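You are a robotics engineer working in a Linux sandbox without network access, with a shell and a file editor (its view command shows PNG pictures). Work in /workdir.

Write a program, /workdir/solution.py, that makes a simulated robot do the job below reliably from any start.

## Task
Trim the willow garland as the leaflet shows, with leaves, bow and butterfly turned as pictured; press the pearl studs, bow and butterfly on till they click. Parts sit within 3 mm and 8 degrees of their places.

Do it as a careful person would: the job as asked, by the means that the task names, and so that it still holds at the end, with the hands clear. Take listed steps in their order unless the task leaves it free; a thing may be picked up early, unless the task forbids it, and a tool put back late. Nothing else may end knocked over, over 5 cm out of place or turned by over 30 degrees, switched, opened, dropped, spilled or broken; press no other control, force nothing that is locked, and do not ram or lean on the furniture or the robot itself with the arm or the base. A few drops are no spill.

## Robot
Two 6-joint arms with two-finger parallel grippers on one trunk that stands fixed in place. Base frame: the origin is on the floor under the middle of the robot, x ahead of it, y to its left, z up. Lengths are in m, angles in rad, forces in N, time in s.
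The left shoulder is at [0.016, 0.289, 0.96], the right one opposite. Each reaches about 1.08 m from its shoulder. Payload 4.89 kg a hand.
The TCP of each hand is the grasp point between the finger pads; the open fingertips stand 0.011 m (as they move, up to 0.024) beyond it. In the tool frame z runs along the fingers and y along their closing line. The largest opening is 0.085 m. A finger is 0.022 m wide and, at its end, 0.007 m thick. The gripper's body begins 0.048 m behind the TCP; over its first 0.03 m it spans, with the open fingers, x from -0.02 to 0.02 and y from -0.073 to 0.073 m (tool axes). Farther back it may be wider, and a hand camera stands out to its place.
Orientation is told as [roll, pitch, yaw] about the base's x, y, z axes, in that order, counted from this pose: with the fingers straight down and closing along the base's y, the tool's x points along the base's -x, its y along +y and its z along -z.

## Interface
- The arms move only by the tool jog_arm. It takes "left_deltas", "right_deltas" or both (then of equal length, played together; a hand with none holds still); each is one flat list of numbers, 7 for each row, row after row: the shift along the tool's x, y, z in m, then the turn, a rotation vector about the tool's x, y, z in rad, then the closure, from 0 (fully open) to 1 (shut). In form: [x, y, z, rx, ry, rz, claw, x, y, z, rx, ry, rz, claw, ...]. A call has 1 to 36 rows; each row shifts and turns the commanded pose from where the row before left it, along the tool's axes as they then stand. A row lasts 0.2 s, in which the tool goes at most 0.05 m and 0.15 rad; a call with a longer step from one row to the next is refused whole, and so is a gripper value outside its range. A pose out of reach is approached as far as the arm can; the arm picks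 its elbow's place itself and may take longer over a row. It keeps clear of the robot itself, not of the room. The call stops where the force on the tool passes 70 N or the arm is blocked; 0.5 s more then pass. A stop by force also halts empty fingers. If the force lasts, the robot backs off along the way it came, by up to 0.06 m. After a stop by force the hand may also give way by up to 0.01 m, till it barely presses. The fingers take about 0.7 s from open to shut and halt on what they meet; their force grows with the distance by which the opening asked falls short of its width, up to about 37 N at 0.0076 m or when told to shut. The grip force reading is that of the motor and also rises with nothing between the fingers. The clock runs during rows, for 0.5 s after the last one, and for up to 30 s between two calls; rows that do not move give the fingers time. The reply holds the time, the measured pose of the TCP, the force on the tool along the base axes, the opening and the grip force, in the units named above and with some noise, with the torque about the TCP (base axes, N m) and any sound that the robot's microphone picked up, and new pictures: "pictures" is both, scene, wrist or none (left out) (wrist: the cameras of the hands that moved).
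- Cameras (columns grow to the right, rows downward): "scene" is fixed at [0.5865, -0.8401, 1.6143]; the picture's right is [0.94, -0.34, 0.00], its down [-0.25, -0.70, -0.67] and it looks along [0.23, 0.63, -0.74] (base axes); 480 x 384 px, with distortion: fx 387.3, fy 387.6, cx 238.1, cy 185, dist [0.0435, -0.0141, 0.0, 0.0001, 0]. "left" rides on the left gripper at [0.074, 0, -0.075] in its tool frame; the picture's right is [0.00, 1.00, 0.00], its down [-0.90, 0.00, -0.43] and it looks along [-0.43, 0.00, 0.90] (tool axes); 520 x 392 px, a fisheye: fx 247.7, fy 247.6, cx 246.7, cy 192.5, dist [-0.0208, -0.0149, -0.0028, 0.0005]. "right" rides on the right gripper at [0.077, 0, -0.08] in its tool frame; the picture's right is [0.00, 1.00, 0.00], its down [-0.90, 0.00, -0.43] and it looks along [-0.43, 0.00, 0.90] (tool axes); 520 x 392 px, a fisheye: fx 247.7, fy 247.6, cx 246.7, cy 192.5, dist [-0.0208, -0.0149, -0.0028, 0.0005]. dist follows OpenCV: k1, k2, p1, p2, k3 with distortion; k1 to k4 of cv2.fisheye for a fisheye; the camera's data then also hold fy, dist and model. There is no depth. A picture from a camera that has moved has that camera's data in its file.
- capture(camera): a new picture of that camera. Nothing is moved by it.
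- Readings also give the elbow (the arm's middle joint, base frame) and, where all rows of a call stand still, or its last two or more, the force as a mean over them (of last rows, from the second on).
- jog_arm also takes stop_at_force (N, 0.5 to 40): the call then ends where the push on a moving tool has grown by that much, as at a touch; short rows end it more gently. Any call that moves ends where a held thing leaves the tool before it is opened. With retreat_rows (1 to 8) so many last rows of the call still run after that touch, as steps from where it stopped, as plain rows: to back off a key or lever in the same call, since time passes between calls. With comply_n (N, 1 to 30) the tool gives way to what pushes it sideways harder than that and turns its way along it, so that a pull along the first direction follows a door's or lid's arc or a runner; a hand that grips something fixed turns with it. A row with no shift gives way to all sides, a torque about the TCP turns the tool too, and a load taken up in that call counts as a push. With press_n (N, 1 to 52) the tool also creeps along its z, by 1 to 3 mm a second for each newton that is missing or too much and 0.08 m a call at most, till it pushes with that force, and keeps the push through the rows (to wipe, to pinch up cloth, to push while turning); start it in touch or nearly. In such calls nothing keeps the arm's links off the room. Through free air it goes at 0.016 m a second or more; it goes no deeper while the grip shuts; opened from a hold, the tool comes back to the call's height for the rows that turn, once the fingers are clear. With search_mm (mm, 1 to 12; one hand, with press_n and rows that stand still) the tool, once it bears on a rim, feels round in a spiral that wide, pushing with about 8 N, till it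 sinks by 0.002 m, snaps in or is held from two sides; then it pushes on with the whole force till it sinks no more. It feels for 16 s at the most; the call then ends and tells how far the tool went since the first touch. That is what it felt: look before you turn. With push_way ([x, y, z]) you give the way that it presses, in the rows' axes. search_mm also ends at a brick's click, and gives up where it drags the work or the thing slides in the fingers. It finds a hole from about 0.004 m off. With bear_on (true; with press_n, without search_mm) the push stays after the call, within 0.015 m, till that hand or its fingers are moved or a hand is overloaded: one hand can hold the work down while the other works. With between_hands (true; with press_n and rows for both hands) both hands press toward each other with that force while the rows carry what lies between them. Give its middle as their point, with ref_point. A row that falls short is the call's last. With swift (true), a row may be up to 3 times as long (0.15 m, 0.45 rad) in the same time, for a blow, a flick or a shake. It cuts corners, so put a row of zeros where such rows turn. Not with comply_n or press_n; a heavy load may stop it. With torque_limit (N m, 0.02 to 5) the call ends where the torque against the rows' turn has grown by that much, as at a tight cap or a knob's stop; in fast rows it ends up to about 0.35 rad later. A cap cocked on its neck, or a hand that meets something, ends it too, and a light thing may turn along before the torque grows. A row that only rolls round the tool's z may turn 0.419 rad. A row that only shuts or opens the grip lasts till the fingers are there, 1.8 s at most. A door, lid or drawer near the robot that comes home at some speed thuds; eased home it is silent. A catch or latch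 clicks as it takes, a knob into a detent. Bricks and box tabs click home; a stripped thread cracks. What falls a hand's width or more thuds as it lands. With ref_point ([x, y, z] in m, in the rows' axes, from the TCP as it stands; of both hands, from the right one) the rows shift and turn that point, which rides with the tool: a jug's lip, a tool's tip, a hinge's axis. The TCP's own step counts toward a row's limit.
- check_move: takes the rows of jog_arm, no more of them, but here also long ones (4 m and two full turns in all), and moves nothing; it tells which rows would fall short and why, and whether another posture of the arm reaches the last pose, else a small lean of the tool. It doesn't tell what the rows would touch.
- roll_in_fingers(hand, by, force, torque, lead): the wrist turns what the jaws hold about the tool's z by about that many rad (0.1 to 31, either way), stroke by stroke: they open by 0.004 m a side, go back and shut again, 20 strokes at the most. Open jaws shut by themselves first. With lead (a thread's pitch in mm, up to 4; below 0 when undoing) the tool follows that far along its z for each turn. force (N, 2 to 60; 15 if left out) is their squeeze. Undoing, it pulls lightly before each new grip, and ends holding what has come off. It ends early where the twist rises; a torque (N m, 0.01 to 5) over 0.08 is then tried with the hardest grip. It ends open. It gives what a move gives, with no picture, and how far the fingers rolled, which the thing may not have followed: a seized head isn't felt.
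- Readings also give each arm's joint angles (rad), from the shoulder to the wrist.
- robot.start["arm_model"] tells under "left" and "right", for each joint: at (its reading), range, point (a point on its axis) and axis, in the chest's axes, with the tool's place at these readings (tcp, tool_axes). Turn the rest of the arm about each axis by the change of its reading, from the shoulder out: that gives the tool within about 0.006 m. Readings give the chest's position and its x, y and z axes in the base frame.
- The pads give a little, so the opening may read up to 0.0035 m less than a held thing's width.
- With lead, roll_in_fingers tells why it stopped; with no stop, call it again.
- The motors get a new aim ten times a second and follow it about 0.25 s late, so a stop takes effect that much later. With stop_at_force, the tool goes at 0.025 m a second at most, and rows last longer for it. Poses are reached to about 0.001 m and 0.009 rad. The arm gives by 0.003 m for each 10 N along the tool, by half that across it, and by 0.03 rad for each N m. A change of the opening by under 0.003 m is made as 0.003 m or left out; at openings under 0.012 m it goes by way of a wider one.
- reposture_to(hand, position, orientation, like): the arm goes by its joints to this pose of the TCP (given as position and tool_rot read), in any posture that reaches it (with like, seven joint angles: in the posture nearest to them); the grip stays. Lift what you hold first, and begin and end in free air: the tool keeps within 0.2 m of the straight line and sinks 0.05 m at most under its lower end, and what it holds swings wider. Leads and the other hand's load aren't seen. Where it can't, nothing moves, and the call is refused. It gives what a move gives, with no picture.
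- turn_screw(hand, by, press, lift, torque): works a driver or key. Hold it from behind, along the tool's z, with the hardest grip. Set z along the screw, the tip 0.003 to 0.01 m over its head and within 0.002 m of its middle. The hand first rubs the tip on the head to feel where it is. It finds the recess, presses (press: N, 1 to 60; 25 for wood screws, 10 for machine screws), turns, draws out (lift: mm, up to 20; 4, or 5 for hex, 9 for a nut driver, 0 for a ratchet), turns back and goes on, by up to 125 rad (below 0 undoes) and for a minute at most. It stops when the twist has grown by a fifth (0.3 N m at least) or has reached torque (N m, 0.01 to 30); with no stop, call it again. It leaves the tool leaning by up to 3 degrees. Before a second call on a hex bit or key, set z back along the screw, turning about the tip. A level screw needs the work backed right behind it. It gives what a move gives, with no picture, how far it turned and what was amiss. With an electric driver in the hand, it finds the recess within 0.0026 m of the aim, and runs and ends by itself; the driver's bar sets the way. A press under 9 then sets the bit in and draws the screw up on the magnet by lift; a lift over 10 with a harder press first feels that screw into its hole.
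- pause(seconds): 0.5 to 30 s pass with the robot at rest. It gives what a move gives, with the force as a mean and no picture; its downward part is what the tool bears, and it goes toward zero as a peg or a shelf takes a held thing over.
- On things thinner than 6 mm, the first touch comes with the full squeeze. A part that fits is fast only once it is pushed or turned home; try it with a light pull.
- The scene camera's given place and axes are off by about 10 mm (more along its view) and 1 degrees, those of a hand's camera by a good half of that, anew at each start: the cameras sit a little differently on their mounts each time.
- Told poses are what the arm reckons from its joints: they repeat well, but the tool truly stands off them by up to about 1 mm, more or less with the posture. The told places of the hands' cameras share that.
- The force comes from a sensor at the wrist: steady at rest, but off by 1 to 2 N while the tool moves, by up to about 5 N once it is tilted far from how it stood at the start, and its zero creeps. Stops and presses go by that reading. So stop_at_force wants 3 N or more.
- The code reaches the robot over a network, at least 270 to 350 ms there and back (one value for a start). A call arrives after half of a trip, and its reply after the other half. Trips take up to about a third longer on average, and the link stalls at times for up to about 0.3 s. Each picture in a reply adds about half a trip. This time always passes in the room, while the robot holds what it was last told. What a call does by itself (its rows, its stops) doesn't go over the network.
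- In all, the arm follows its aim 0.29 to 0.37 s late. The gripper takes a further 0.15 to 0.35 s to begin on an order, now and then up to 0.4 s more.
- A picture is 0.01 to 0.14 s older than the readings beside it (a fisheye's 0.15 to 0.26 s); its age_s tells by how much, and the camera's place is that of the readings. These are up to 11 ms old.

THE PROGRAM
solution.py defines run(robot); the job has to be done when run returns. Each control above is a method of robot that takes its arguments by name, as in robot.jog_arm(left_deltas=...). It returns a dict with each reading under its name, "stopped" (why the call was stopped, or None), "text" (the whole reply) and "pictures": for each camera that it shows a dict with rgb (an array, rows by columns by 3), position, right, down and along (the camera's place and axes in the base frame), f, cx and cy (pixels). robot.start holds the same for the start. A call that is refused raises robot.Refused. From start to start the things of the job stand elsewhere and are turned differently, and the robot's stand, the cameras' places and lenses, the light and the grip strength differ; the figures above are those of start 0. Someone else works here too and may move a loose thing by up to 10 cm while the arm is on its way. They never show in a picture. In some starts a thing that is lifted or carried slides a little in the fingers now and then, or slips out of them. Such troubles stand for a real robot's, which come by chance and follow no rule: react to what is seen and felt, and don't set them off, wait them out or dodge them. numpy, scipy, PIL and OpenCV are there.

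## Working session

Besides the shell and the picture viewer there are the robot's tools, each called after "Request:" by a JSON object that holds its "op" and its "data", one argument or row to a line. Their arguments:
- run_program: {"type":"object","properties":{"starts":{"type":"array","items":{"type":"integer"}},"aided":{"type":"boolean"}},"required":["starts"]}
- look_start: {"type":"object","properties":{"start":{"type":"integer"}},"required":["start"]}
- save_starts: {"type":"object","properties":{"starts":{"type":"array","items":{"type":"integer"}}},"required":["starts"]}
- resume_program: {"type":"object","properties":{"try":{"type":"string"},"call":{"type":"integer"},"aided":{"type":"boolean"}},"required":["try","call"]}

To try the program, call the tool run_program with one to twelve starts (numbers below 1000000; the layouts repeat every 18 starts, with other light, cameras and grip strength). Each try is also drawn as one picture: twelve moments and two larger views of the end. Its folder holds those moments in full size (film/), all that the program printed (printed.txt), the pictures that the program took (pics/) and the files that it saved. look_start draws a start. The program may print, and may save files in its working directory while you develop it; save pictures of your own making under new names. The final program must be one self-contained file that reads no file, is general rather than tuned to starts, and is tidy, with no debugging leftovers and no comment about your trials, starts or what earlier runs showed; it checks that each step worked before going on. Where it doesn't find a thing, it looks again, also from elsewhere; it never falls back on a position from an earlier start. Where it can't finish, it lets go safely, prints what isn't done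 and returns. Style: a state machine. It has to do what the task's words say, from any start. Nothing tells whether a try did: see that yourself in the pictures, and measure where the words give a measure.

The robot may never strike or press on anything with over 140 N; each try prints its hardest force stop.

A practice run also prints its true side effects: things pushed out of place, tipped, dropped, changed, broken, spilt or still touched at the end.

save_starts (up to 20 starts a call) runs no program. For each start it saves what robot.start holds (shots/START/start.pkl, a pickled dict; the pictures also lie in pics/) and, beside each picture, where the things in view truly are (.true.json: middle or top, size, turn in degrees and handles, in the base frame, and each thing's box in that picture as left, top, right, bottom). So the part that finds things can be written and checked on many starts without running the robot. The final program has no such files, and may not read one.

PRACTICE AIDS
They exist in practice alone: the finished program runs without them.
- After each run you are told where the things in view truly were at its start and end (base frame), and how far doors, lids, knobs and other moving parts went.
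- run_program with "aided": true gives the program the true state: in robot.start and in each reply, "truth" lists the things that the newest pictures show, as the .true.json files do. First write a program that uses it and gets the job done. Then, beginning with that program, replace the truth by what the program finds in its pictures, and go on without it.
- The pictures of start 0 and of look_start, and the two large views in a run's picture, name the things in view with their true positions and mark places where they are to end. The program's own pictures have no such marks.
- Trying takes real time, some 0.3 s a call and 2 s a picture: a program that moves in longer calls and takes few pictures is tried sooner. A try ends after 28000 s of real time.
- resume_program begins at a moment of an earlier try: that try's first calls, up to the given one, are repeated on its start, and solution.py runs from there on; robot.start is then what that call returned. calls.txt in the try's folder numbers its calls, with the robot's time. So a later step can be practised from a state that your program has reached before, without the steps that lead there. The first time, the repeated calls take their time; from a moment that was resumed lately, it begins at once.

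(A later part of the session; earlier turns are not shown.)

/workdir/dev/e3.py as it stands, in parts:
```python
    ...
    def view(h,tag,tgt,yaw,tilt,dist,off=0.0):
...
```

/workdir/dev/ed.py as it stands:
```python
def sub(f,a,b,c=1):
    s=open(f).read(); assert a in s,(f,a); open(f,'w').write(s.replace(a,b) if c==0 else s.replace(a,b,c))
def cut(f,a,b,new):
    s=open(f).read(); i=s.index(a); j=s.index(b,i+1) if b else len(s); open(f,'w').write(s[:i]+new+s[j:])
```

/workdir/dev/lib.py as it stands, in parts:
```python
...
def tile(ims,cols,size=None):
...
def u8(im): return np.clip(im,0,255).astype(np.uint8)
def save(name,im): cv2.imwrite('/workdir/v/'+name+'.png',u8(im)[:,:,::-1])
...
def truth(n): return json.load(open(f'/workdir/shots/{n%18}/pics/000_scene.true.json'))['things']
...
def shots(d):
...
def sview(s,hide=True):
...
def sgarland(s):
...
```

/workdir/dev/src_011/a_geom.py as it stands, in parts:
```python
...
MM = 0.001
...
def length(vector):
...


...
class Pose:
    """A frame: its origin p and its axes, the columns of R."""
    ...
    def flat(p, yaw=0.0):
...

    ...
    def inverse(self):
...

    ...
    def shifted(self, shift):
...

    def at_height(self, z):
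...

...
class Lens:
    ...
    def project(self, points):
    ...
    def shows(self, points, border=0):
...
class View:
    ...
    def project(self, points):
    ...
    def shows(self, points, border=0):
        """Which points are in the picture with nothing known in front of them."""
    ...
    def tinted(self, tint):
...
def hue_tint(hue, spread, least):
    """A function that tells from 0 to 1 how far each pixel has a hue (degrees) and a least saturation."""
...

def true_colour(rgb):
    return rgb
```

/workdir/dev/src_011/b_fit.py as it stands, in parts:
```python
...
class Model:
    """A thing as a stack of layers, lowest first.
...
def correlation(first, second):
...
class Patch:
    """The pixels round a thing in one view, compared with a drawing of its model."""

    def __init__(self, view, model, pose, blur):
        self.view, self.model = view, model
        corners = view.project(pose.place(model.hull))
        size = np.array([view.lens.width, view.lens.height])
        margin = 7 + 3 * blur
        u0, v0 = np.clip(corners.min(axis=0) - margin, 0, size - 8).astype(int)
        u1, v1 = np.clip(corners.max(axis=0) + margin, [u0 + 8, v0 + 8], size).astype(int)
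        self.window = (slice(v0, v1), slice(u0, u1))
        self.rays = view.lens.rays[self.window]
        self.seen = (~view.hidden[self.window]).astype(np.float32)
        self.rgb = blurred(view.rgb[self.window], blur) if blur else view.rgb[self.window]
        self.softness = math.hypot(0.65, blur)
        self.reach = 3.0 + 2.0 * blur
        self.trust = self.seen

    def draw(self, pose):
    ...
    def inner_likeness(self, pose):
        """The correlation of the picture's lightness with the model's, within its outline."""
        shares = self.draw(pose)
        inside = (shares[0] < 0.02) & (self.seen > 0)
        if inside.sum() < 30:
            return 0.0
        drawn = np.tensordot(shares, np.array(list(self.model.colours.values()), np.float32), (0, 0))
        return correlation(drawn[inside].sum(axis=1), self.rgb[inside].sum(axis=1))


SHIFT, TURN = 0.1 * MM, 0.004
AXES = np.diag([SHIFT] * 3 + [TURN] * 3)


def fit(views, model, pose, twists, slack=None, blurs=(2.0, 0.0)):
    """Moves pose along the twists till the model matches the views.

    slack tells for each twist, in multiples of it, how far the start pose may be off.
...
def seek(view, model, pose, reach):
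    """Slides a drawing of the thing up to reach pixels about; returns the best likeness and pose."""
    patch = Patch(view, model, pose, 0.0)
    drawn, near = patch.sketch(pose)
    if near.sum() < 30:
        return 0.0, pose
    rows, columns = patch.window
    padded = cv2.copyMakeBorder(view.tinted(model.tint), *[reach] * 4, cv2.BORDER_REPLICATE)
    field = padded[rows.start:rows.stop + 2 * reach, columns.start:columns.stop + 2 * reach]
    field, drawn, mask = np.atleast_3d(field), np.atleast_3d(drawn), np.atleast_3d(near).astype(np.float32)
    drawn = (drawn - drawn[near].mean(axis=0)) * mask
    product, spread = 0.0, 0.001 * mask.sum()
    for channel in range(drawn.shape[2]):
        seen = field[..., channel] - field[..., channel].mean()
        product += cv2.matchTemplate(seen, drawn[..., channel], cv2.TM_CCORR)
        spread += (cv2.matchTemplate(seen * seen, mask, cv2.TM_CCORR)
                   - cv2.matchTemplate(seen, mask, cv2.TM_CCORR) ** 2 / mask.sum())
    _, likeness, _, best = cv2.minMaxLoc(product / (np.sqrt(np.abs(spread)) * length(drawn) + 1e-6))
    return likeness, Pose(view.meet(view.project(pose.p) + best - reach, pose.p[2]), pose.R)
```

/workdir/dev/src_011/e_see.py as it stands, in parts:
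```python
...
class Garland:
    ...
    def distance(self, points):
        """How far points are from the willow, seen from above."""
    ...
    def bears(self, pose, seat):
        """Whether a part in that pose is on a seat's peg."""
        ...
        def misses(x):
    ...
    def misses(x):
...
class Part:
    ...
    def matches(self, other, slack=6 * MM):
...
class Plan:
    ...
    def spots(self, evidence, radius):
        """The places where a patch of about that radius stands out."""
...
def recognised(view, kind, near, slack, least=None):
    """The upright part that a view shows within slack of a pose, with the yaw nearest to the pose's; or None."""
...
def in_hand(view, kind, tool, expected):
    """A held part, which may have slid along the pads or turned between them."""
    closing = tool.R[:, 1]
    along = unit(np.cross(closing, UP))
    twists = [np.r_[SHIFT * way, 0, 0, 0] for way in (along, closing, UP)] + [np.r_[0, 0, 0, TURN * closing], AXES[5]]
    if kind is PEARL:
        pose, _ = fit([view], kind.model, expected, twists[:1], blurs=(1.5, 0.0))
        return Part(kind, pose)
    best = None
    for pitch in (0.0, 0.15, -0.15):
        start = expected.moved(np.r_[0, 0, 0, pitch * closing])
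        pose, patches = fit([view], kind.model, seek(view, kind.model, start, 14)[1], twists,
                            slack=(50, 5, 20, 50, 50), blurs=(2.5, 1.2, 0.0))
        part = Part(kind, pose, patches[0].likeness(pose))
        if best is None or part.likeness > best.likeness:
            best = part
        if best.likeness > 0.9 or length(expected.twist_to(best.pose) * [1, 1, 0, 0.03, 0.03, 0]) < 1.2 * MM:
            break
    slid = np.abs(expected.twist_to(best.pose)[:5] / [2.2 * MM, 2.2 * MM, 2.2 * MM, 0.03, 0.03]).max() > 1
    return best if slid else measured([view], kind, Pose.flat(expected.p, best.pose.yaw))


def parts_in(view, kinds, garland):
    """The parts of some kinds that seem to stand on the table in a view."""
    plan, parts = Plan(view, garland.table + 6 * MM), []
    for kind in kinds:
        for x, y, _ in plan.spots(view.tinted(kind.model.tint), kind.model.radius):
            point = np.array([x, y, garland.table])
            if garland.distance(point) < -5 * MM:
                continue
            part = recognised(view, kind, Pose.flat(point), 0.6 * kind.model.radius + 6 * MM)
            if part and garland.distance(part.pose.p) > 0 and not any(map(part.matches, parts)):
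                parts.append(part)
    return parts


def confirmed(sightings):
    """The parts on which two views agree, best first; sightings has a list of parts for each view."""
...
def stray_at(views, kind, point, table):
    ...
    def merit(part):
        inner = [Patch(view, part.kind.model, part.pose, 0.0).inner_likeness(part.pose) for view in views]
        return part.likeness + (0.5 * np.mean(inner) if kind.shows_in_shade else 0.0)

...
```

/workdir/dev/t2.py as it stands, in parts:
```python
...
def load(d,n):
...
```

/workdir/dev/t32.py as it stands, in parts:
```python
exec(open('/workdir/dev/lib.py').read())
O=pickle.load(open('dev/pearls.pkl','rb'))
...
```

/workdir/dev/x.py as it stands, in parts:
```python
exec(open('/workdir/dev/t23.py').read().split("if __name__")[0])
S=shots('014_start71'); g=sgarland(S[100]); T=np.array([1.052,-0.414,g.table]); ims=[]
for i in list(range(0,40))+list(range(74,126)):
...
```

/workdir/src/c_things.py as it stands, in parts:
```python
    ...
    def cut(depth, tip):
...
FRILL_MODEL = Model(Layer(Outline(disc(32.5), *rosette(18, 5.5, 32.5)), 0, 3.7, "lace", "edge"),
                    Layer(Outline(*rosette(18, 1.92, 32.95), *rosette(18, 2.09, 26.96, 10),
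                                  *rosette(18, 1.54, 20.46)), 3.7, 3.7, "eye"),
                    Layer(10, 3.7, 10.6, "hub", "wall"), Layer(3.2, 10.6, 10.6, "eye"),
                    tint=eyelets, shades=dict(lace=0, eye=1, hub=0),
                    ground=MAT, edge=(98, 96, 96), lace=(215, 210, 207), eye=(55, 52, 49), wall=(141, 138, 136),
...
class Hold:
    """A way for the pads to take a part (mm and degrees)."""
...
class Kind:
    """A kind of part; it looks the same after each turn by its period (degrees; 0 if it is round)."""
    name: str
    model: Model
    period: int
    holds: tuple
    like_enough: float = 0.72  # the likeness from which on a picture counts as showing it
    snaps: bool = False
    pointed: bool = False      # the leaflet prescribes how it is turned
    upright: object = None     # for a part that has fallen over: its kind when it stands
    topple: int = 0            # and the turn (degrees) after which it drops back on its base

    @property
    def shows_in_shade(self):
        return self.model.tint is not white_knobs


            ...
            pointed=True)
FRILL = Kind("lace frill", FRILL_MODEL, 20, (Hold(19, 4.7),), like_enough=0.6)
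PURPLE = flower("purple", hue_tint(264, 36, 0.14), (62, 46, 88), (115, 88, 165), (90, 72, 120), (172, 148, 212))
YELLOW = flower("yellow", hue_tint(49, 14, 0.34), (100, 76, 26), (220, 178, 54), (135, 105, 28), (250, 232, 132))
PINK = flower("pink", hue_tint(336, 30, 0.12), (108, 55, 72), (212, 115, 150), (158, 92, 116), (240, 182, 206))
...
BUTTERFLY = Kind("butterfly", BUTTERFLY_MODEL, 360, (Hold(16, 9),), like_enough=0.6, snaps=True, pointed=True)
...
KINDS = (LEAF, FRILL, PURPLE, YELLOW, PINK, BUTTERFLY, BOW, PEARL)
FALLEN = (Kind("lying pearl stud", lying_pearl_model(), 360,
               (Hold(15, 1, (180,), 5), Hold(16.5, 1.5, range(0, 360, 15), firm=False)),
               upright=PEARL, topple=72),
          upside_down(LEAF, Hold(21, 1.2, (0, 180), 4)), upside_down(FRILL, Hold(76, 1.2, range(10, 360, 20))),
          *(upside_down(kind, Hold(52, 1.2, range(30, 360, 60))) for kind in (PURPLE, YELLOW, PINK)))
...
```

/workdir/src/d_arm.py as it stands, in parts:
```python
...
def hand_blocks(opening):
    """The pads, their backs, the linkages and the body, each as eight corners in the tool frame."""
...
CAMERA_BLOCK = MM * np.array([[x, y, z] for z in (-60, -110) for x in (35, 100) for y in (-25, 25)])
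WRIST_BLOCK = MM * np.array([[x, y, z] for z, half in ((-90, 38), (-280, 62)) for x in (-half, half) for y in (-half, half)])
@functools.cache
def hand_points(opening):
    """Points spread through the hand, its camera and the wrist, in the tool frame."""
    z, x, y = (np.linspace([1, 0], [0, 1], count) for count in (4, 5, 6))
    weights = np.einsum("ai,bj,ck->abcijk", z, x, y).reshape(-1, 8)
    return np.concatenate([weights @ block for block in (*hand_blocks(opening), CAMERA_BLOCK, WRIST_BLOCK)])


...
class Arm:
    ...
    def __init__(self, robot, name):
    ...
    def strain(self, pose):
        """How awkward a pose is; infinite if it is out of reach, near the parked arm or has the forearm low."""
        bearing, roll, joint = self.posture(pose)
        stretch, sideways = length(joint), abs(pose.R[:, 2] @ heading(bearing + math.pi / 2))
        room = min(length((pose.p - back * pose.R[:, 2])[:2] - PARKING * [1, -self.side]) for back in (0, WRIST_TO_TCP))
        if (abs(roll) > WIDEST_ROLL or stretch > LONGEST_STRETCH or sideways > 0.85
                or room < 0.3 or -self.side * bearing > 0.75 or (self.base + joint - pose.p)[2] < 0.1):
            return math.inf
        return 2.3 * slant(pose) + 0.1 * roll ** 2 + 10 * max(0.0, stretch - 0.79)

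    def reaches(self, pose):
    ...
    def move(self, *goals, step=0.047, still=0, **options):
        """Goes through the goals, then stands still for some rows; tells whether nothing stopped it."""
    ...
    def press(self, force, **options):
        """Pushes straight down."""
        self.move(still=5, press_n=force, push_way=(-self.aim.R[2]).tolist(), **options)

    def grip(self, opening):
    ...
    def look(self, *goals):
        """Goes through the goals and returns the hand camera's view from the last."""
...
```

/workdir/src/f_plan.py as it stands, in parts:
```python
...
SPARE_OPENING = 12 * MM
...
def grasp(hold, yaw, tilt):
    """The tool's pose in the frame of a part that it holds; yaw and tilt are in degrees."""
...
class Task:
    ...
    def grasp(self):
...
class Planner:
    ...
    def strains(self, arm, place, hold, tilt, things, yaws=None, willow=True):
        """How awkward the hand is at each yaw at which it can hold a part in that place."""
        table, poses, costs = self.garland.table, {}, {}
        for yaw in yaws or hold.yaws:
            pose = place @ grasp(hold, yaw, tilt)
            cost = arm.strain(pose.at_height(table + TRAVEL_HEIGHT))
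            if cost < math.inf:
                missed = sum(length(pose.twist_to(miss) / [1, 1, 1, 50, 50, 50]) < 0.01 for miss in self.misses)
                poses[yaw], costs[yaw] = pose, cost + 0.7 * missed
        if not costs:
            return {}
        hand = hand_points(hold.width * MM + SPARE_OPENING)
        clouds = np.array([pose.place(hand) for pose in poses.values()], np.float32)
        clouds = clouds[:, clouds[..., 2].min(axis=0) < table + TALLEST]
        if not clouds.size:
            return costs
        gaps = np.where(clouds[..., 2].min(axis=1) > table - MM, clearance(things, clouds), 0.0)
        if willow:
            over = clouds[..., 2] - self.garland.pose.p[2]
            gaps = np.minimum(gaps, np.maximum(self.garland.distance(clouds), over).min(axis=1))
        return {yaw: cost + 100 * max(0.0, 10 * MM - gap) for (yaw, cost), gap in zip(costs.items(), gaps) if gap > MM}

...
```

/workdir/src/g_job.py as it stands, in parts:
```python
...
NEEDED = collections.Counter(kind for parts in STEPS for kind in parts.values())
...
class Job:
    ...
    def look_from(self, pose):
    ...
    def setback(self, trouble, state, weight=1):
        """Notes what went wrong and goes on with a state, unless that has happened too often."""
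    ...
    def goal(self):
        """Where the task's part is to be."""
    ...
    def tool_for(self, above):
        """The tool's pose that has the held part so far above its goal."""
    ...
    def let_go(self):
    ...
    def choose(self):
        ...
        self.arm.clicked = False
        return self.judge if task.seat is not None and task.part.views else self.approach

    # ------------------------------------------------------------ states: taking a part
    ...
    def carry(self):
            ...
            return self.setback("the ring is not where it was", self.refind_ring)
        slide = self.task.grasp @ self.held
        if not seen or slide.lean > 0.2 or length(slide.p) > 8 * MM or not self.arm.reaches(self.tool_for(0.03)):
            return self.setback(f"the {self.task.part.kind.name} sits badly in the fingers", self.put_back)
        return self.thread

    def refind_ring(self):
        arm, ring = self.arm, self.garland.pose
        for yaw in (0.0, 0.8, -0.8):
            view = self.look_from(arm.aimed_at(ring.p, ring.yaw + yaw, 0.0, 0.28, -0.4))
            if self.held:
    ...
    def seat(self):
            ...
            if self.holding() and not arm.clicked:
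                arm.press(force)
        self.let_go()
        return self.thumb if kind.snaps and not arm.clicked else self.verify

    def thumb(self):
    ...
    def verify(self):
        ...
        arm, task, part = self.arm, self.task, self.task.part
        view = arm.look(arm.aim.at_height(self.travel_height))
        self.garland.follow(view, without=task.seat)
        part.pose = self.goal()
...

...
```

```bash
cd /workdir; cat > /tmp/e1.py <<'EOF'
exec(open('/workdir/dev/ed.py').read())
# A: ease off after hard pushes
sub('src/d_arm.py','''        """Pushes straight down."""
        self.move(still=5, press_n=force, push_way=(-self.aim.R[2]).tolist(), **options)
''','''        """Pushes straight down; a hard push is eased off again."""
        for push in (force, 4) if force > 10 else (force,):
            self.move(still=5, press_n=push, push_way=(-self.aim.R[2]).tolist(), **options)
''')
sub('src/g_job.py','''        return self.judge if task.seat is not None and task.part.views else self.approach
''','''        if task.seat is not None and self.garland.bears(task.part.pose, task.seat):
            return self.judge if task.part.views else self.verify
        return self.approach
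''')
sub('src/g_job.py','''                arm.press(force)
        self.let_go()
''','''                arm.press(force)
        self.task.part.pose, self.task.part.views = self.goal(), None
        self.let_go()
''')
sub('src/g_job.py','''        view = arm.look(arm.aim.at_height(self.travel_height))
''','''        view = self.look_from((self.goal() @ task.grasp).at_height(self.travel_height))
''')
# B
sub('src/g_job.py','''        slide = self.task.grasp @ self.held
        if not seen or slide.lean > 0.2 or length(slide.p) > 8 * MM or not self.arm.reaches(self.tool_for(0.03)):
            return self.setback(f"the {self.task.part.kind.name} sits badly in the fingers", self.put_back)
        return self.thread
''','''        slide = self.task.grasp @ self.held
        if seen and slide.lean < 0.2 and length(slide.p) < 8 * MM:
            if slide.lean < 0.09 and not self.arm.reaches(self.tool_for(0.03)):
                self.held = self.task.grasp.inverse() @ Pose.flat(slide.p, slide.yaw)
            if self.arm.reaches(self.tool_for(0.03)):
                return self.thread
            self.planner.misses.append(self.goal() @ self.task.grasp)
        return self.setback(f"the {self.task.part.kind.name} sits badly in the fingers", self.put_back)
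''')
sub('src/d_arm.py','10 * max(0.0, stretch - 0.79)','20 * max(0.0, stretch - 0.79)')
# C
sub('src/b_fit.py','''    def __init__(self, view, model, pose, blur):
''','''    def __init__(self, view, model, pose, blur=0.0, margin=7):
''')
sub('src/b_fit.py','''        margin = 7 + 3 * blur
''','''        margin += 3 * blur
''')
sub('src/b_fit.py','''        return correlation(drawn[inside].sum(axis=1), self.rgb[inside].sum(axis=1))
''','''        return correlation(drawn[inside].sum(axis=1), self.rgb[inside].sum(axis=1))

    def outline_share(self, pose):
        """The share of the model's outline along which the picture has an edge."""
        normal = np.array(np.gradient(self.draw(pose)[0])) * self.seen
        size = np.hypot(*normal)
        slope = np.array(np.gradient(np.log(self.rgb + 25), axis=(0, 1)))
        across = np.linalg.norm(np.einsum("dvu,dvuc->vuc", normal, slope), axis=2)
        return float((size * np.tanh(across / (0.15 * size + 1e-6))).sum() / (size.sum() + 1e-6))
''')
sub('src/b_fit.py','Patch(view, model, pose, 0.0)','Patch(view, model, pose)')
sub('src/e_see.py','Patch(view, part.kind.model, part.pose, 0.0)','Patch(view, part.kind.model, part.pose)')
sub('src/e_see.py','''        pose, _ = fit([view], kind.model, expected, twists[:1], blurs=(1.5, 0.0))
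        return Part(kind, pose)
''','''        patch = Patch(view, kind.model, expected, margin=16)
        slide = max(np.arange(-24, 25) * 0.25 * MM,
                    key=lambda slide: patch.outline_share(expected.shifted(along * slide)) - 12 * abs(slide))
        return Part(kind, expected.shifted(along * slide))
''')
# D
sub('src/d_arm.py','''def hand_points(opening):
    """Points spread through the hand, its camera and the wrist, in the tool frame."""
''','''def hand_points(opening, width):
    """Points spread through the hand, its camera, the wrist, and the pads once shut to a width; in the tool frame."""
''')
sub('src/d_arm.py','''    return np.concatenate([weights @ block for block in (*hand_blocks(opening), CAMERA_BLOCK, WRIST_BLOCK)])
''','''    blocks = (*hand_blocks(opening), *hand_blocks(width)[:2], CAMERA_BLOCK, WRIST_BLOCK)
    return np.concatenate([weights @ block for block in blocks])
''')
sub('src/f_plan.py','hand_points(hold.width * MM + SPARE_OPENING)','hand_points(hold.width * MM + SPARE_OPENING, hold.width * MM)')
EOF
python /tmp/e1.py; grep -h -A3 "^  verify" runs/01[04]*/trace.txt | grep -c fit; python - <<'EOF'
import re,glob,collections
import numpy as np
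D=collections.defaultdict(list)
for f in glob.glob('/workdir/runs/01[04]*/trace.txt'):
    for blk in open(f).read().split('== ')[1:]:
        name=blk.split()[2]
        m=re.search(r"  verify\n.*ring.*\n(.*)",blk)
        if m:
            k=re.search(r"fit (\S+)",m[1]); D[name].append(float(k[1]) if k else -1)
for k,v in D.items(): print(k,len(v),np.round(np.percentile(v,[0,10,50,100]),2), sorted(v)[:8])
EOF
```

```text
427
leaf 96 [0.89 0.91 0.92 0.93] [0.89, 0.9, 0.9, 0.9, 0.9, 0.91, 0.91, 0.91]
lace 47 [0.16 0.82 0.85 0.88] [0.16, 0.76, 0.78, 0.79, 0.8, 0.83, 0.83, 0.83]
purple 44 [0.94 0.95 0.96 0.97] [0.94, 0.94, 0.94, 0.95, 0.95, 0.95, 0.95, 0.95]
pink 43 [0.86 0.87 0.9  0.93] [0.86, 0.87, 0.87, 0.87, 0.87, 0.88, 0.89, 0.89]
yellow 44 [0.81 0.94 0.96 0.97] [0.81, 0.84, 0.94, 0.94, 0.94, 0.94, 0.95, 0.95]
pearl 121 [-0.04  0.54  0.86  0.98] [-0.04, 0.04, 0.17, 0.18, 0.28, 0.31, 0.32, 0.33]
bow 17 [0.9  0.91 0.92 0.93] [0.9, 0.91, 0.91, 0.91, 0.91, 0.92, 0.92, 0.92]
butterfly 15 [0.61 0.66 0.7  0.78] [0.61, 0.65, 0.67, 0.68, 0.68, 0.69, 0.69, 0.7]
```

```bash
cd /workdir; cat > /tmp/e2.py <<'EOF'
exec(open('/workdir/dev/lib.py').read())
S=shots('014_start71'); P=np.array([1.052,-0.414,0.742]); ims=[]
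for i,s in enumerate(S):
    if s['gains'] is None or s['ring'] is None: continue
    v=sview(s)
    if v.shows(P,25):
        u,w=v.project(P).astype(int); c=u8(v.rgb[max(w-45,0):w+45,max(u-45,0):u+45]); c=cv2.resize(c,None,fx=3,fy=3,interpolation=cv2.INTER_CUBIC).copy()
        cv2.putText(c,'%d %.2f'%(i,length(v.camera.p-P)),(5,20),0,0.6,(255,0,0),2); ims.append(c)
print(len(ims)); save('a',tile(ims[:15],5))
EOF
python /tmp/e2.py
```

```text
40
```

View /workdir/v/a.png

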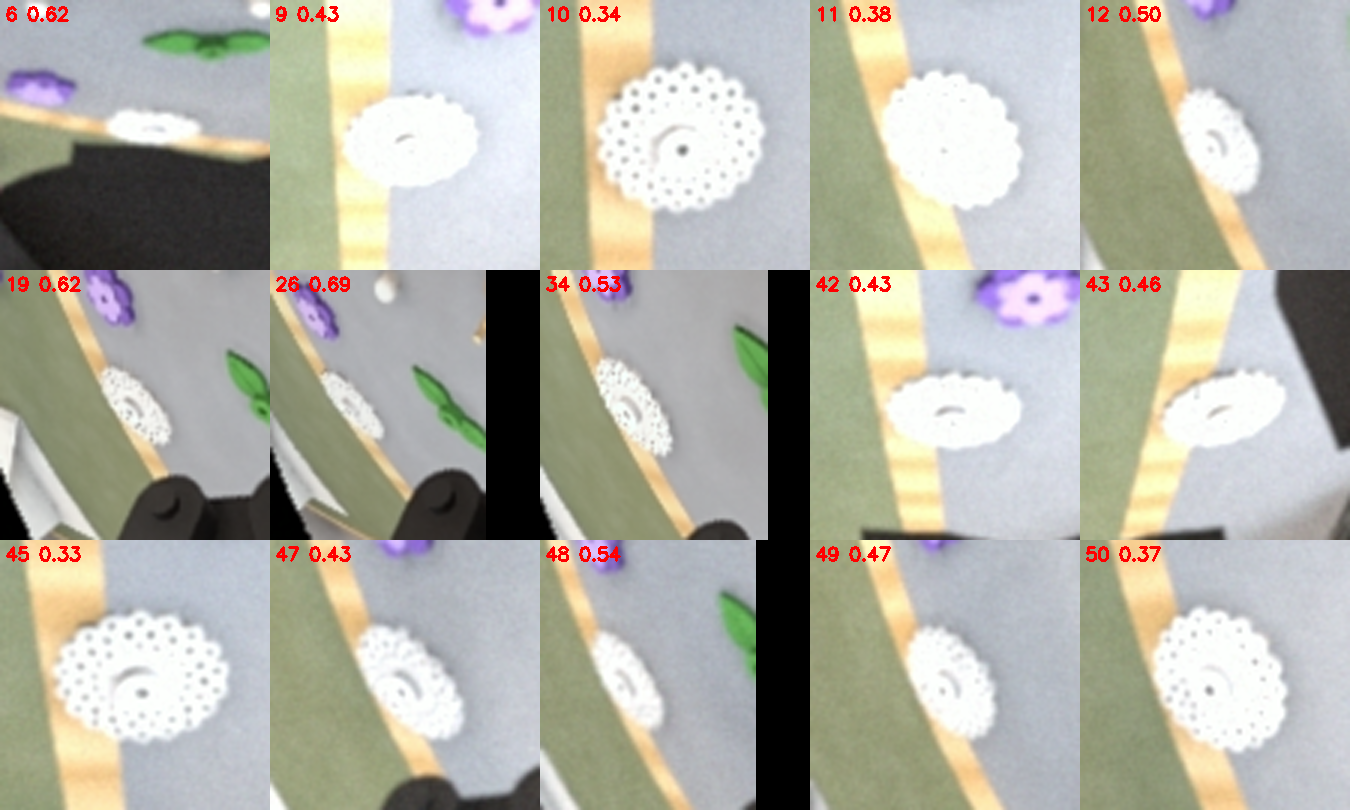

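```bash
cd /workdir; grep -h -A1 "^  calibrate" runs/01[04]*/trace.txt | grep "{" | sed 's/.*) \[/[/' | awk 'NR%2==0' | cut -c1-200; python - <<'EOF'
exec(open('/workdir/dev/lib.py').read())
for d in sorted(glob.glob('/workdir/runs/01[04]*')):
    S=shots(d.split('/')[-1]); I=[i for i,s in enumerate(S) if s['state']=='calibrate']; 
    L=[np.median(S[i]['pic']['rgb'][100:250,150:350,1]) for i in I[6:12]+I[18:24]]
    print(d[-11:],np.round(L).astype(int).tolist(), len(I))
EOF
```

```text
[('lace', 0.78)] {}
[] {'lace frill': 1}
[] {}
[] {}
[('butt', 0.8), ('lace', 0.78), ('pear', 0.76)] {}
[('lace', 0.76)] {}
[] {}
[('lace', 0.79)] {}
[('lace', 0.79)] {}
[('lace', 0.71)] {}
[('butt', 0.7)] {'lace frill': 2}
[('lace', 0.77), ('pear', 0.75)] {}
[] {}
[('lace', 0.8)] {'lace frill': 1}
[('lace', 0.78)] {}
[('lace', 0.8)] {}
[('lace', 0.73)] {}
[] {'lace frill': 1}
[] {}
[] {}
[('lace', 0.68)] {}
[] {}
[] {'lace frill': 1}
[('butt', 0.69)] {'lace frill': 1, 'yellow flower': 1}
010_start36 [144, 156, 165, 151, 159, 162, 141, 142, 145, 124, 134, 160] 24
010_start37 [128, 146, 139, 129, 154, 150, 145, 199, 180, 157, 175, 170] 24
010_start39 [156, 168, 168, 159, 169, 177, 163, 191, 187, 160, 166, 183] 24
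010_start40 [136, 151, 153, 149, 138, 149, 136, 151, 137, 133, 142, 145] 24
010_start41 [186, 190, 177, 167, 166, 176, 168, 199, 163, 155, 182, 185] 24
010_start42 [156, 178, 170, 144, 153, 175, 153, 157, 142, 122, 136, 146] 24
010_start43 [154, 165, 156, 167, 161, 167, 162, 174, 178, 150, 171, 170] 24
010_start44 [170, 196, 187, 159, 184, 184, 168, 188, 168, 141, 172, 193] 24
010_start46 [161, 181, 164, 149, 164, 182, 151, 157, 171, 141, 157, 158] 24
010_start47 [144, 171, 163, 146, 156, 143, 131, 151, 148, 113, 132, 145] 24
010_start50 [144, 179, 172, 163, 186, 160, 163, 174, 169, 161, 175, 181] 24
010_start52 [170, 198, 193, 172, 185, 177, 154, 194, 178, 161, 151, 166] 24
014_start43 [156, 164, 156, 166, 160, 169, 163, 175, 177, 150, 171, 170] 24
014_start56 [149, 193, 160, 156, 163, 188, 180, 224, 209, 192, 209, 196] 24
014_start59 [127, 139, 138, 116, 134, 133, 173, 186, 161, 163, 184, 183] 24
014_start62 [158, 174, 145, 135, 154, 175, 143, 173, 155, 120, 156, 168] 24
014_start63 [167, 209, 199, 169, 184, 189, 150, 173, 187, 154, 161, 174] 24
014_start65 [156, 177, 174, 161, 165, 150, 158, 172, 178, 140, 157, 162] 24
014_start66 [167, 199, 190, 152, 161, 174, 181, 196, 201, 167, 168, 180] 24
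014_start67 [151, 153, 154, 154, 179, 155, 169, 184, 183, 181, 182, 165] 24
014_start68 [167, 183, 188, 161, 187, 180, 134, 165, 160, 130, 143, 153] 24
014_start69 [160, 182, 167, 162, 172, 188, 163, 212, 178, 162, 193, 184] 24
014_start70 [123, 160, 151, 135, 135, 148, 151, 192, 195, 155, 191, 177] 24
014_start71 [186, 226, 220, 184, 223, 209, 157, 192, 188, 150, 174, 180] 24
```

```bash
cd /workdir; cat > /tmp/e1.py <<'EOF'
exec(open('/workdir/dev/ed.py').read())
sub('src/a_geom.py','''def true_colour(rgb):''','''def glare(rgb):
    """How far each pixel is overexposed to white."""
    return np.clip((rgb.min(axis=2) - 195) / 45, 0, 1)


def true_colour(rgb):''')
sub('src/c_things.py','''    topple: int = 0            # and the turn (degrees) after which it drops back on its base
''','''    topple: int = 0            # and the turn (degrees) after which it drops back on its base
    in_glare: Model = None     # how it is told from afar in an overexposed picture
''')
sub('src/c_things.py','''(Hold(19, 4.7),), like_enough=0.6)
''','''(Hold(19, 4.7),), like_enough=0.6,
             in_glare=Model(*FRILL_MODEL.layers, tint=glare, shades=dict(lace=1, hub=1), **FRILL_MODEL.colours))
''')
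cut('src/e_see.py','''    for kind in kinds:
        for x, y, _ in plan.spots''','''    return parts


def confirmed''','''    for kind in kinds:
        looks = [kind] + ([dataclasses.replace(kind, model=kind.in_glare, like_enough=0.85)] if kind.in_glare else [])
        for look in looks:
            for x, y, _ in plan.spots(view.tinted(look.model.tint), kind.model.radius):
                point = np.array([x, y, garland.table])
                if garland.distance(point) < -5 * MM:
                    continue
                found = recognised(view, look, Pose.flat(point), 0.6 * kind.model.radius + 6 * MM)
                part = found and dataclasses.replace(found, kind=kind)
                if part and garland.distance(part.pose.p) > 0 and not any(map(part.matches, parts)):
                    parts.append(part)
''')
EOF
python /tmp/e1.py; cat > dev/t33.py <<'EOF'
exec(open('/workdir/dev/lib.py').read())
# first survey, offline, with extra gain
gain=float(sys.argv[1]); kinds=[KINDS[int(c)] for c in sys.argv[2]]
for d in sys.argv[3:]:
    S=shots(d); I=[i for i,s in enumerate(S) if s['state']=='calibrate']; T=truth(int(d.split('start')[1])); P=[]; t0=time.time()
    for J in (I[6:12],I[18:24]):
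        for i in J: S[i]['pic']=dict(S[i]['pic'],rgb=np.clip(S[i]['pic']['rgb']*gain,0,255))
        g=sgarland(S[J[-1]]); F=confirmed([parts_in(sview(S[i]),kinds,g) for i in J])
        P+=[p for p in F if not any(p.matches(q,0.012) for q in P)]
    o=[]
    for k in kinds:
        Q=[p for p in P if p.kind is k]; 
        o.append('%s %s%s'%(k.name[:4],'' if len(Q)==NEEDED[k] else '!! ',' '.join('%.2f'%p.likeness+('' if len(Q)<=NEEDED[k] else '(%.2f,%.2f)'%tuple(p.pose.p[:2])) for p in Q)))
    print(d,' | '.join(o),'%.0fs'%(time.time()-t0),flush=True)
EOF
export OMP_NUM_THREADS=1; R=$(ls runs | grep '^01[04]'); (python dev/t33.py 1 1 $R > /tmp/a.txt 2>&1 & python dev/t33.py 1.25 1 $R > /tmp/b.txt 2>&1; wait); paste /tmp/a.txt /tmp/b.txt
```

```text
010_start36 lace 0.78 0.87 8s	010_start36 lace 0.98 0.96 14s
010_start37 lace 0.81 0.83 7s	010_start37 lace !! 0.80 11s
010_start39 lace 0.82 0.85 9s	010_start39 lace 0.98 0.85 16s
010_start40 lace 0.87 0.85 8s	010_start40 lace 0.73 0.98 12s
010_start41 lace 0.95 0.86 10s	010_start41 lace 0.98 0.74 17s
010_start42 lace 0.76 0.84 7s	010_start42 lace 0.96 0.79 13s
010_start43 lace 0.85 0.82 7s	010_start43 lace !! 0.97 14s
010_start44 lace 0.79 0.87 10s	010_start44 lace 0.64 0.74 14s
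010_start46 lace 0.79 0.88 8s	010_start46 lace 0.97 0.89 15s
010_start47 lace 0.87 0.71 5s	010_start47 lace 0.84 0.70 13s
010_start50 lace 0.83 0.90 7s	010_start50 lace 0.90 0.97 16s
010_start52 lace 0.77 0.85 10s	010_start52 lace !! 0.75 16s
014_start43 lace 0.86 0.83 7s	014_start43 lace !! 0.98 14s
014_start56 lace 0.80 0.96 10s	014_start56 lace !! 0.95 15s
014_start59 lace 0.78 0.85 6s	014_start59 lace 0.91 0.96 10s
014_start62 lace 0.80 0.86 7s	014_start62 lace 0.95 0.79 11s
014_start63 lace 0.79 0.83 11s	014_start63 lace !! 0.85 16s
014_start65 lace !! 0.81 8s	014_start65 lace 0.98 0.95 16s
014_start66 lace 0.81 0.86 9s	014_start66 lace 0.69 0.72 15s
014_start67 lace 0.82 0.88 8s	014_start67 lace !! 0.75 14s
014_start68 lace 0.82 0.82 6s	014_start68 lace 0.96 0.79 13s
014_start69 lace 0.84 0.85 9s	014_start69 lace !! 0.97 17s
014_start70 lace 0.85 0.88 6s	014_start70 lace !! 0.97 11s
014_start71 lace 0.94 0.82 13s	014_start71 lace !!  11s
```

```bash
cd /workdir; python - <<'EOF'
exec(open('/workdir/dev/ed.py').read())
sub('src/a_geom.py','''    """How far each pixel is overexposed to white."""
    return np.clip((rgb.min(axis=2) - 195) / 45, 0, 1)
''','''    """How near each pixel is to full white."""
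    return np.minimum(rgb.min(axis=2) / 245, 1) ** 7
''')
EOF
export OMP_NUM_THREADS=1; R=$(ls runs | grep '^01[04]'); (python dev/t33.py 1 1 $R > /tmp/a.txt 2>&1 & python dev/t33.py 1.25 1 $R > /tmp/b.txt 2>&1; wait); paste /tmp/a.txt /tmp/b.txt
```

```text
010_start36 lace 0.78 0.87 6s	010_start36 lace 0.98 0.97 13s
010_start37 lace 0.85 0.83 7s	010_start37 lace !! 0.80 10s
010_start39 lace 0.82 0.85 8s	010_start39 lace 0.98 0.92 16s
010_start40 lace 0.87 0.85 7s	010_start40 lace 0.73 0.98 13s
010_start41 lace 0.95 0.86 10s	010_start41 lace 0.98 0.92 18s
010_start42 lace 0.76 0.84 7s	010_start42 lace 0.97 0.79 14s
010_start43 lace 0.85 0.82 8s	010_start43 lace 0.98 0.78 16s
010_start44 lace 0.79 0.87 10s	010_start44 lace 0.64 0.74 15s
010_start46 lace 0.79 0.88 10s	010_start46 lace 0.97 0.93 14s
010_start47 lace 0.87 0.71 5s	010_start47 lace 0.84 0.70 11s
010_start50 lace 0.83 0.93 8s	010_start50 lace 0.88 0.97 15s
010_start52 lace 0.77 0.85 12s	010_start52 lace 0.91 0.75 15s
014_start43 lace 0.86 0.83 9s	014_start43 lace 0.98 0.77 14s
014_start56 lace 0.80 0.97 12s	014_start56 lace !! 0.96 14s
014_start59 lace 0.78 0.85 6s	014_start59 lace 0.93 0.98 11s
014_start62 lace 0.80 0.86 8s	014_start62 lace 0.96 0.91 12s
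014_start63 lace 0.79 0.88 11s	014_start63 lace !! 0.89 14s
014_start65 lace !! 0.81 9s	014_start65 lace 0.98 0.98 15s
014_start66 lace 0.81 0.86 9s	014_start66 lace 0.69 0.77 14s
014_start67 lace 0.82 0.89 9s	014_start67 lace !! 0.75 14s
014_start68 lace 0.82 0.82 8s	014_start68 lace 0.97 0.79 13s
014_start69 lace 0.84 0.92 10s	014_start69 lace 0.98 0.75 15s
014_start70 lace 0.85 0.87 7s	014_start70 lace !! 0.96 11s
014_start71 lace 0.96 0.82 13s	014_start71 lace !!  15s
```

```bash
cd /workdir; sed -i 's/like_enough=0.85)/like_enough=0.72)/' src/e_see.py; export OMP_NUM_THREADS=1; R=$(ls runs | grep '^01[04]'); (python dev/t33.py 1 1 $R > /tmp/a.txt 2>&1 & python dev/t33.py 1.15 2345 $(ls runs | grep '^014') > /tmp/b.txt 2>&1; wait); cat /tmp/a.txt /tmp/b.txt
```

```text
010_start36 lace 0.78 0.87 7s
010_start37 lace 0.85 0.83 7s
010_start39 lace 0.82 0.85 9s
010_start40 lace 0.87 0.85 8s
010_start41 lace 0.95 0.86 10s
010_start42 lace 0.76 0.84 6s
010_start43 lace 0.85 0.82 8s
010_start44 lace 0.79 0.87 9s
010_start46 lace 0.79 0.88 9s
010_start47 lace 0.87 0.71 5s
010_start50 lace 0.83 0.93 8s
010_start52 lace 0.77 0.85 10s
014_start43 lace 0.86 0.83 8s
014_start56 lace 0.80 0.97 12s
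014_start59 lace 0.78 0.85 6s
014_start62 lace 0.80 0.86 8s
014_start63 lace 0.79 0.88 12s
014_start65 lace !! 0.81 9s
014_start66 lace 0.81 0.86 11s
014_start67 lace 0.82 0.89 10s
014_start68 lace 0.82 0.82 8s
014_start69 lace 0.84 0.92 11s
014_start70 lace 0.85 0.87 7s
014_start71 lace 0.96 0.82 12s
014_start43 purp 0.93 0.97 | yell 0.96 0.96 | pink 0.96 0.97 | butt 0.82 9s
014_start56 purp 0.97 0.95 | yell 0.96 0.79 | pink 0.96 0.91 | butt 0.87 8s
014_start59 purp 0.96 0.97 | yell 0.93 0.92 | pink 0.96 0.96 | butt 0.84 7s
014_start62 purp 0.97 0.97 | yell 0.97 0.97 | pink 0.95 0.97 | butt 0.91 8s
014_start63 purp 0.97 0.97 | yell 0.97 0.97 | pink 0.95 0.97 | butt 0.85 7s
014_start65 purp 0.96 0.96 | yell 0.86 0.88 | pink 0.96 0.94 | butt 0.84 7s
014_start66 purp 0.96 0.98 | yell 0.96 0.96 | pink 0.93 0.87 | butt 0.88 6s
014_start67 purp 0.97 0.96 | yell 0.96 0.91 | pink 0.97 0.96 | butt 0.90 7s
014_start68 purp 0.97 0.96 | yell 0.97 0.96 | pink 0.95 0.95 | butt 0.70 7s
014_start69 purp 0.97 0.96 | yell 0.90 0.92 | pink 0.95 0.96 | butt 0.81 7s
014_start70 purp 0.97 0.97 | yell 0.97 0.91 | pink 0.94 0.94 | butt 0.85 7s
014_start71 purp 0.95 0.96 | yell !! 0.87 | pink 0.90 0.95 | butt !!  6s
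```

```bash
cd /workdir; cat > /tmp/e2.py <<'EOF'
exec(open('/workdir/dev/lib.py').read())
ims=[]
for d,name,idx in (('014_start71','yellow',None),('014_start71','butterfly',None),('014_start65','frill',None)):
    S=shots(d); T=truth(int(d.split('start')[1]))
    I=[i for i,s in enumerate(S) if s['state']=='calibrate']
    for t in T:
        if name in t['name']:
            P=np.array(t.get('middle') or t.get('top')); n=0
            for i in I[6:12]+I[18:24]:
                v=sview(S[i])
                if v.shows(P,25) and length(v.camera.p-P)<0.47:
                    u,w=v.project(P).astype(int); c=u8(v.rgb[max(w-35,0):w+35,max(u-35,0):u+35]); 
                    kind={'yellow':YELLOW,'butterfly':BUTTERFLY,'frill':FRILL}[name]
                    tt=u8(255*v.tinted(kind.model.tint)[max(w-35,0):w+35,max(u-35,0):u+35])[...,None].repeat(3,2)
                    c=cv2.resize(np.hstack([c,tt]),None,fx=2,fy=2,interpolation=cv2.INTER_CUBIC).copy()
                    f=recognised(v,kind,Pose.flat([*P[:2],0.74]),0.02,0.01)
                    cv2.putText(c,'%d %.2f %s'%(i,length(v.camera.p-P),f and round(f.likeness,2)),(5,20),0,0.5,(255,0,0),2); ims.append(c)
print(len(ims)); save('a',tile(ims[:30],5))
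EOF
python /tmp/e2.py
```

```text
0/workdir/src/a_geom.py:166: RuntimeWarning: invalid value encountered in cast
  u, v = np.moveaxis(np.round(self.lens.project(local)).astype(int), -1, 0)
Traceback (most recent call last):
  File "/tmp/e2.py", line 18, in <module>
    print(len(ims)); save('a',tile(ims[:30],5))
                              ~~~~^^^^^^^^^^^^
  File "<string>", line 17, in tile
ValueError: max() iterable argument is empty
```

View /workdir/v/a.png

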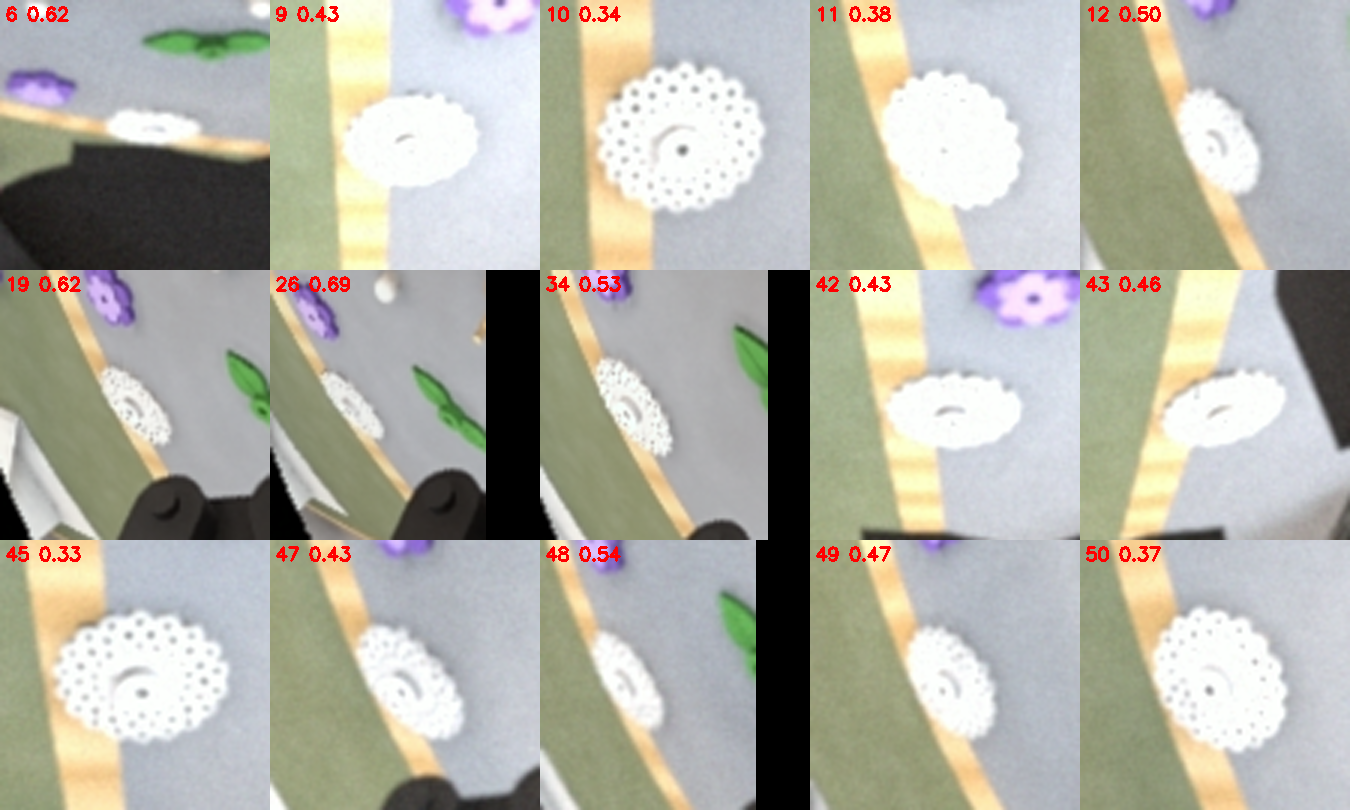

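```bash
cd /workdir; python -c "
exec(open('/workdir/dev/lib.py').read())
T=truth(71); print([t['name'] for t in T]); print(T[3])"
```

```text
['willow ring', 'leaf pair', 'leaf pair', 'leaf pair', 'leaf pair', 'lace frill', 'lace frill', 'pink wooden flower', 'pink wooden flower', 'yellow wooden flower', 'yellow wooden flower', 'purple wooden flower', 'purple wooden flower', 'pearl stud', 'pearl stud', 'pearl stud']
{'name': 'leaf pair', 'centre': [0.693, -0.267, 0.745], 'size': [0.086, 0.027, 0.011], 'yaw': -110.0, 'tilt': 0, 'foot_top_z': [0.74, 0.751], 'box': [148, 257, 169, 290]}
```

```bash
cd /workdir; cat > /tmp/e2.py <<'EOF'
exec(open('/workdir/dev/lib.py').read())
ims=[]
for d,kind in (('014_start71',YELLOW),('014_start71',BUTTERFLY),('014_start65',FRILL)):
    S=shots(d); I=[i for i,s in enumerate(S) if s['state']=='calibrate']
    Ps=[]
    for s in S:
        if s['task'] and (KINDS+FALLEN)[s['task']['kind']] is kind and s['state']=='approach' and all(length(s['task']['pose'][0]-p)>0.02 for p in Ps): Ps.append(s['task']['pose'][0])
    if not Ps: Ps=[np.array(t['centre']) for t in truth(71)+json.load(open('/workdir/shots/17/pics/000_right.true.json'))['things']+json.load(open('/workdir/shots/17/pics/000_left.true.json'))['things'] if kind.name.split()[0] in t['name']][:2]
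    print(kind.name,Ps)
    for P in Ps:
            for i in I[6:12]+I[18:24]:
                v=sview(S[i])
                if v.shows(P,25) and length(v.camera.p-P)<0.47:
                    u,w=v.project(P).astype(int); c=u8(v.rgb[max(w-35,0):w+35,max(u-35,0):u+35]); 
                    tt=u8(255*v.tinted(kind.model.tint)[max(w-35,0):w+35,max(u-35,0):u+35])[...,None].repeat(3,2)
                    c=cv2.resize(np.hstack([c,tt]),None,fx=2,fy=2,interpolation=cv2.INTER_CUBIC).copy()
                    f=recognised(v,kind,Pose.flat([*P[:2],0.74]),0.02,0.01)
                    cv2.putText(c,'%d %.2f %s'%(i,length(v.camera.p-P),f and round(f.likeness,2)),(5,20),0,0.5,(255,0,0),2); ims.append(c)
print(len(ims)); save('a',tile(ims[:30],5))
EOF
python /tmp/e2.py
```

```text
yellow flower [array([ 0.822, -0.223,  0.745]), array([0.59 , 0.149, 0.745])]
butterfly []
lace frill [array([ 0.96 , -0.475,  0.74 ]), array([1.014, 0.323, 0.74 ])]
17
```

View /workdir/v/a.png

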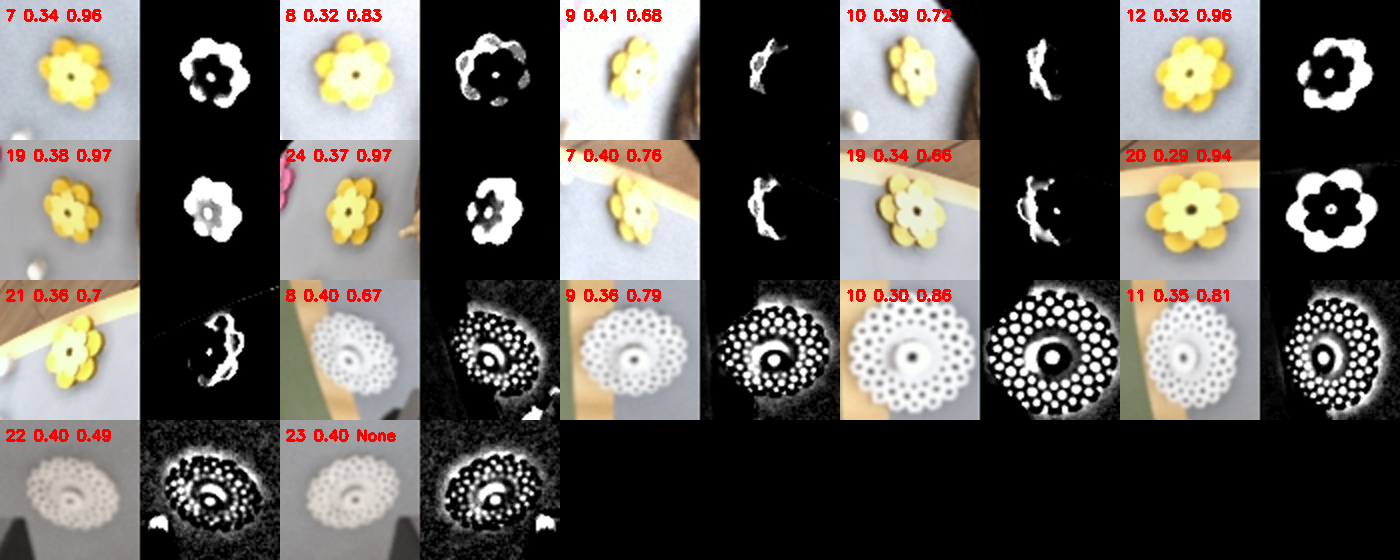

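```bash
cd /workdir; python - <<'EOF'
exec(open('/workdir/dev/ed.py').read())
cut('src/a_geom.py','def glare','def true_colour','''def whiteness(rgb):
    return 1.5 * (rgb.min(axis=2) / 255) ** 3


''')
sub('src/c_things.py','tint=glare','tint=whiteness')
sub('src/c_things.py','in_glare: Model = None     # how it is told from afar in an overexposed picture','from_afar: Model = None    # how it is told where its detail is blurred or overexposed')
sub('src/c_things.py','in_glare','from_afar',0); sub('src/e_see.py','in_glare','from_afar',0)
sub('src/e_see.py','like_enough=0.72)','like_enough=0.78)')
sub('src/c_things.py','hue_tint(49, 14, 0.34)','hue_tint(54, 19, 0.34)')
EOF
export OMP_NUM_THREADS=1; R=$(ls runs | grep '^01[04]'); (python dev/t33.py 1 13 $R > /tmp/a.txt 2>&1 & python dev/t33.py 1.15 13 $R > /tmp/b.txt 2>&1; wait); paste /tmp/a.txt /tmp/b.txt
```

```text
010_start36 lace 0.78 0.87 | yell 0.96 0.94 16s	010_start36 lace 0.97 0.97 | yell 0.94 0.94 18s
010_start37 lace 0.85 0.83 | yell 0.97 0.93 14s	010_start37 lace 0.83 0.72 | yell 0.97 0.92 15s
010_start39 lace 0.82 0.85 | yell 0.97 0.97 16s	010_start39 lace 0.78 0.89 | yell 0.97 0.97 19s
010_start40 lace 0.87 0.85 | yell 0.97 0.96 15s	010_start40 lace 0.79 0.98 | yell 0.97 0.96 18s
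010_start41 lace 0.98 0.86 | yell 0.92 0.91 17s	010_start41 lace 0.98 0.97 | yell 0.86 0.85 17s
010_start42 lace 0.76 0.84 | yell 0.96 0.92 14s	010_start42 lace 0.77 0.84 | yell 0.96 0.89 16s
010_start43 lace 0.85 0.82 | yell 0.97 0.96 16s	010_start43 lace 0.81 0.89 | yell 0.97 0.96 18s
010_start44 lace 0.79 0.87 | yell 0.96 0.96 14s	010_start44 lace 0.78 0.81 | yell 0.96 0.96 16s
010_start46 lace 0.79 0.88 | yell 0.97 0.97 15s	010_start46 lace 0.81 0.96 | yell 0.97 0.97 17s
010_start47 lace 0.87 0.71 | yell 0.91 0.95 13s	010_start47 lace 0.86 0.70 | yell 0.90 0.95 14s
010_start50 lace 0.83 0.93 | yell 0.97 0.97 14s	010_start50 lace 0.73 0.92 | yell 0.97 0.97 17s
010_start52 lace 0.77 0.85 | yell 0.97 0.88 16s	010_start52 lace 0.96 0.85 | yell 0.97 0.83 16s
014_start43 lace 0.86 0.83 | yell 0.96 0.96 15s	014_start43 lace 0.82 0.89 | yell 0.96 0.96 16s
014_start56 lace 0.84 0.96 | yell 0.97 0.90 15s	014_start56 lace !! 0.95 | yell 0.97 0.80 16s
014_start59 lace 0.83 0.80 | yell 0.94 0.92 14s	014_start59 lace 0.82 0.95 | yell 0.94 0.92 15s
014_start62 lace 0.80 0.86 | yell 0.97 0.97 13s	014_start62 lace 0.95 0.86 | yell 0.97 0.97 15s
014_start63 lace 0.79 0.83 | yell 0.97 0.97 15s	014_start63 lace 0.91 0.76 | yell 0.97 0.97 17s
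014_start65 lace 0.86 0.96 | yell 0.94 0.95 14s	014_start65 lace 0.97 0.96 | yell 0.92 0.95 15s
014_start66 lace 0.81 0.86 | yell 0.96 0.95 14s	014_start66 lace 0.74 0.89 | yell 0.96 0.95 16s
014_start67 lace 0.82 0.89 | yell 0.95 0.94 15s	014_start67 lace 0.80 0.73 | yell 0.95 0.94 16s
014_start68 lace 0.86 0.82 | yell 0.97 0.96 13s	014_start68 lace 0.97 0.80 | yell 0.97 0.96 14s
014_start69 lace 0.84 0.90 | yell 0.95 0.88 16s	014_start69 lace 0.98 0.85 | yell 0.94 0.79 17s
014_start70 lace 0.85 0.86 | yell 0.97 0.91 13s	014_start70 lace !! 0.82 | yell 0.97 0.91 14s
014_start71 lace 0.92 0.82 | yell 0.96 0.92 15s	014_start71 lace !! 0.91 | yell 0.95 0.89 17s
```

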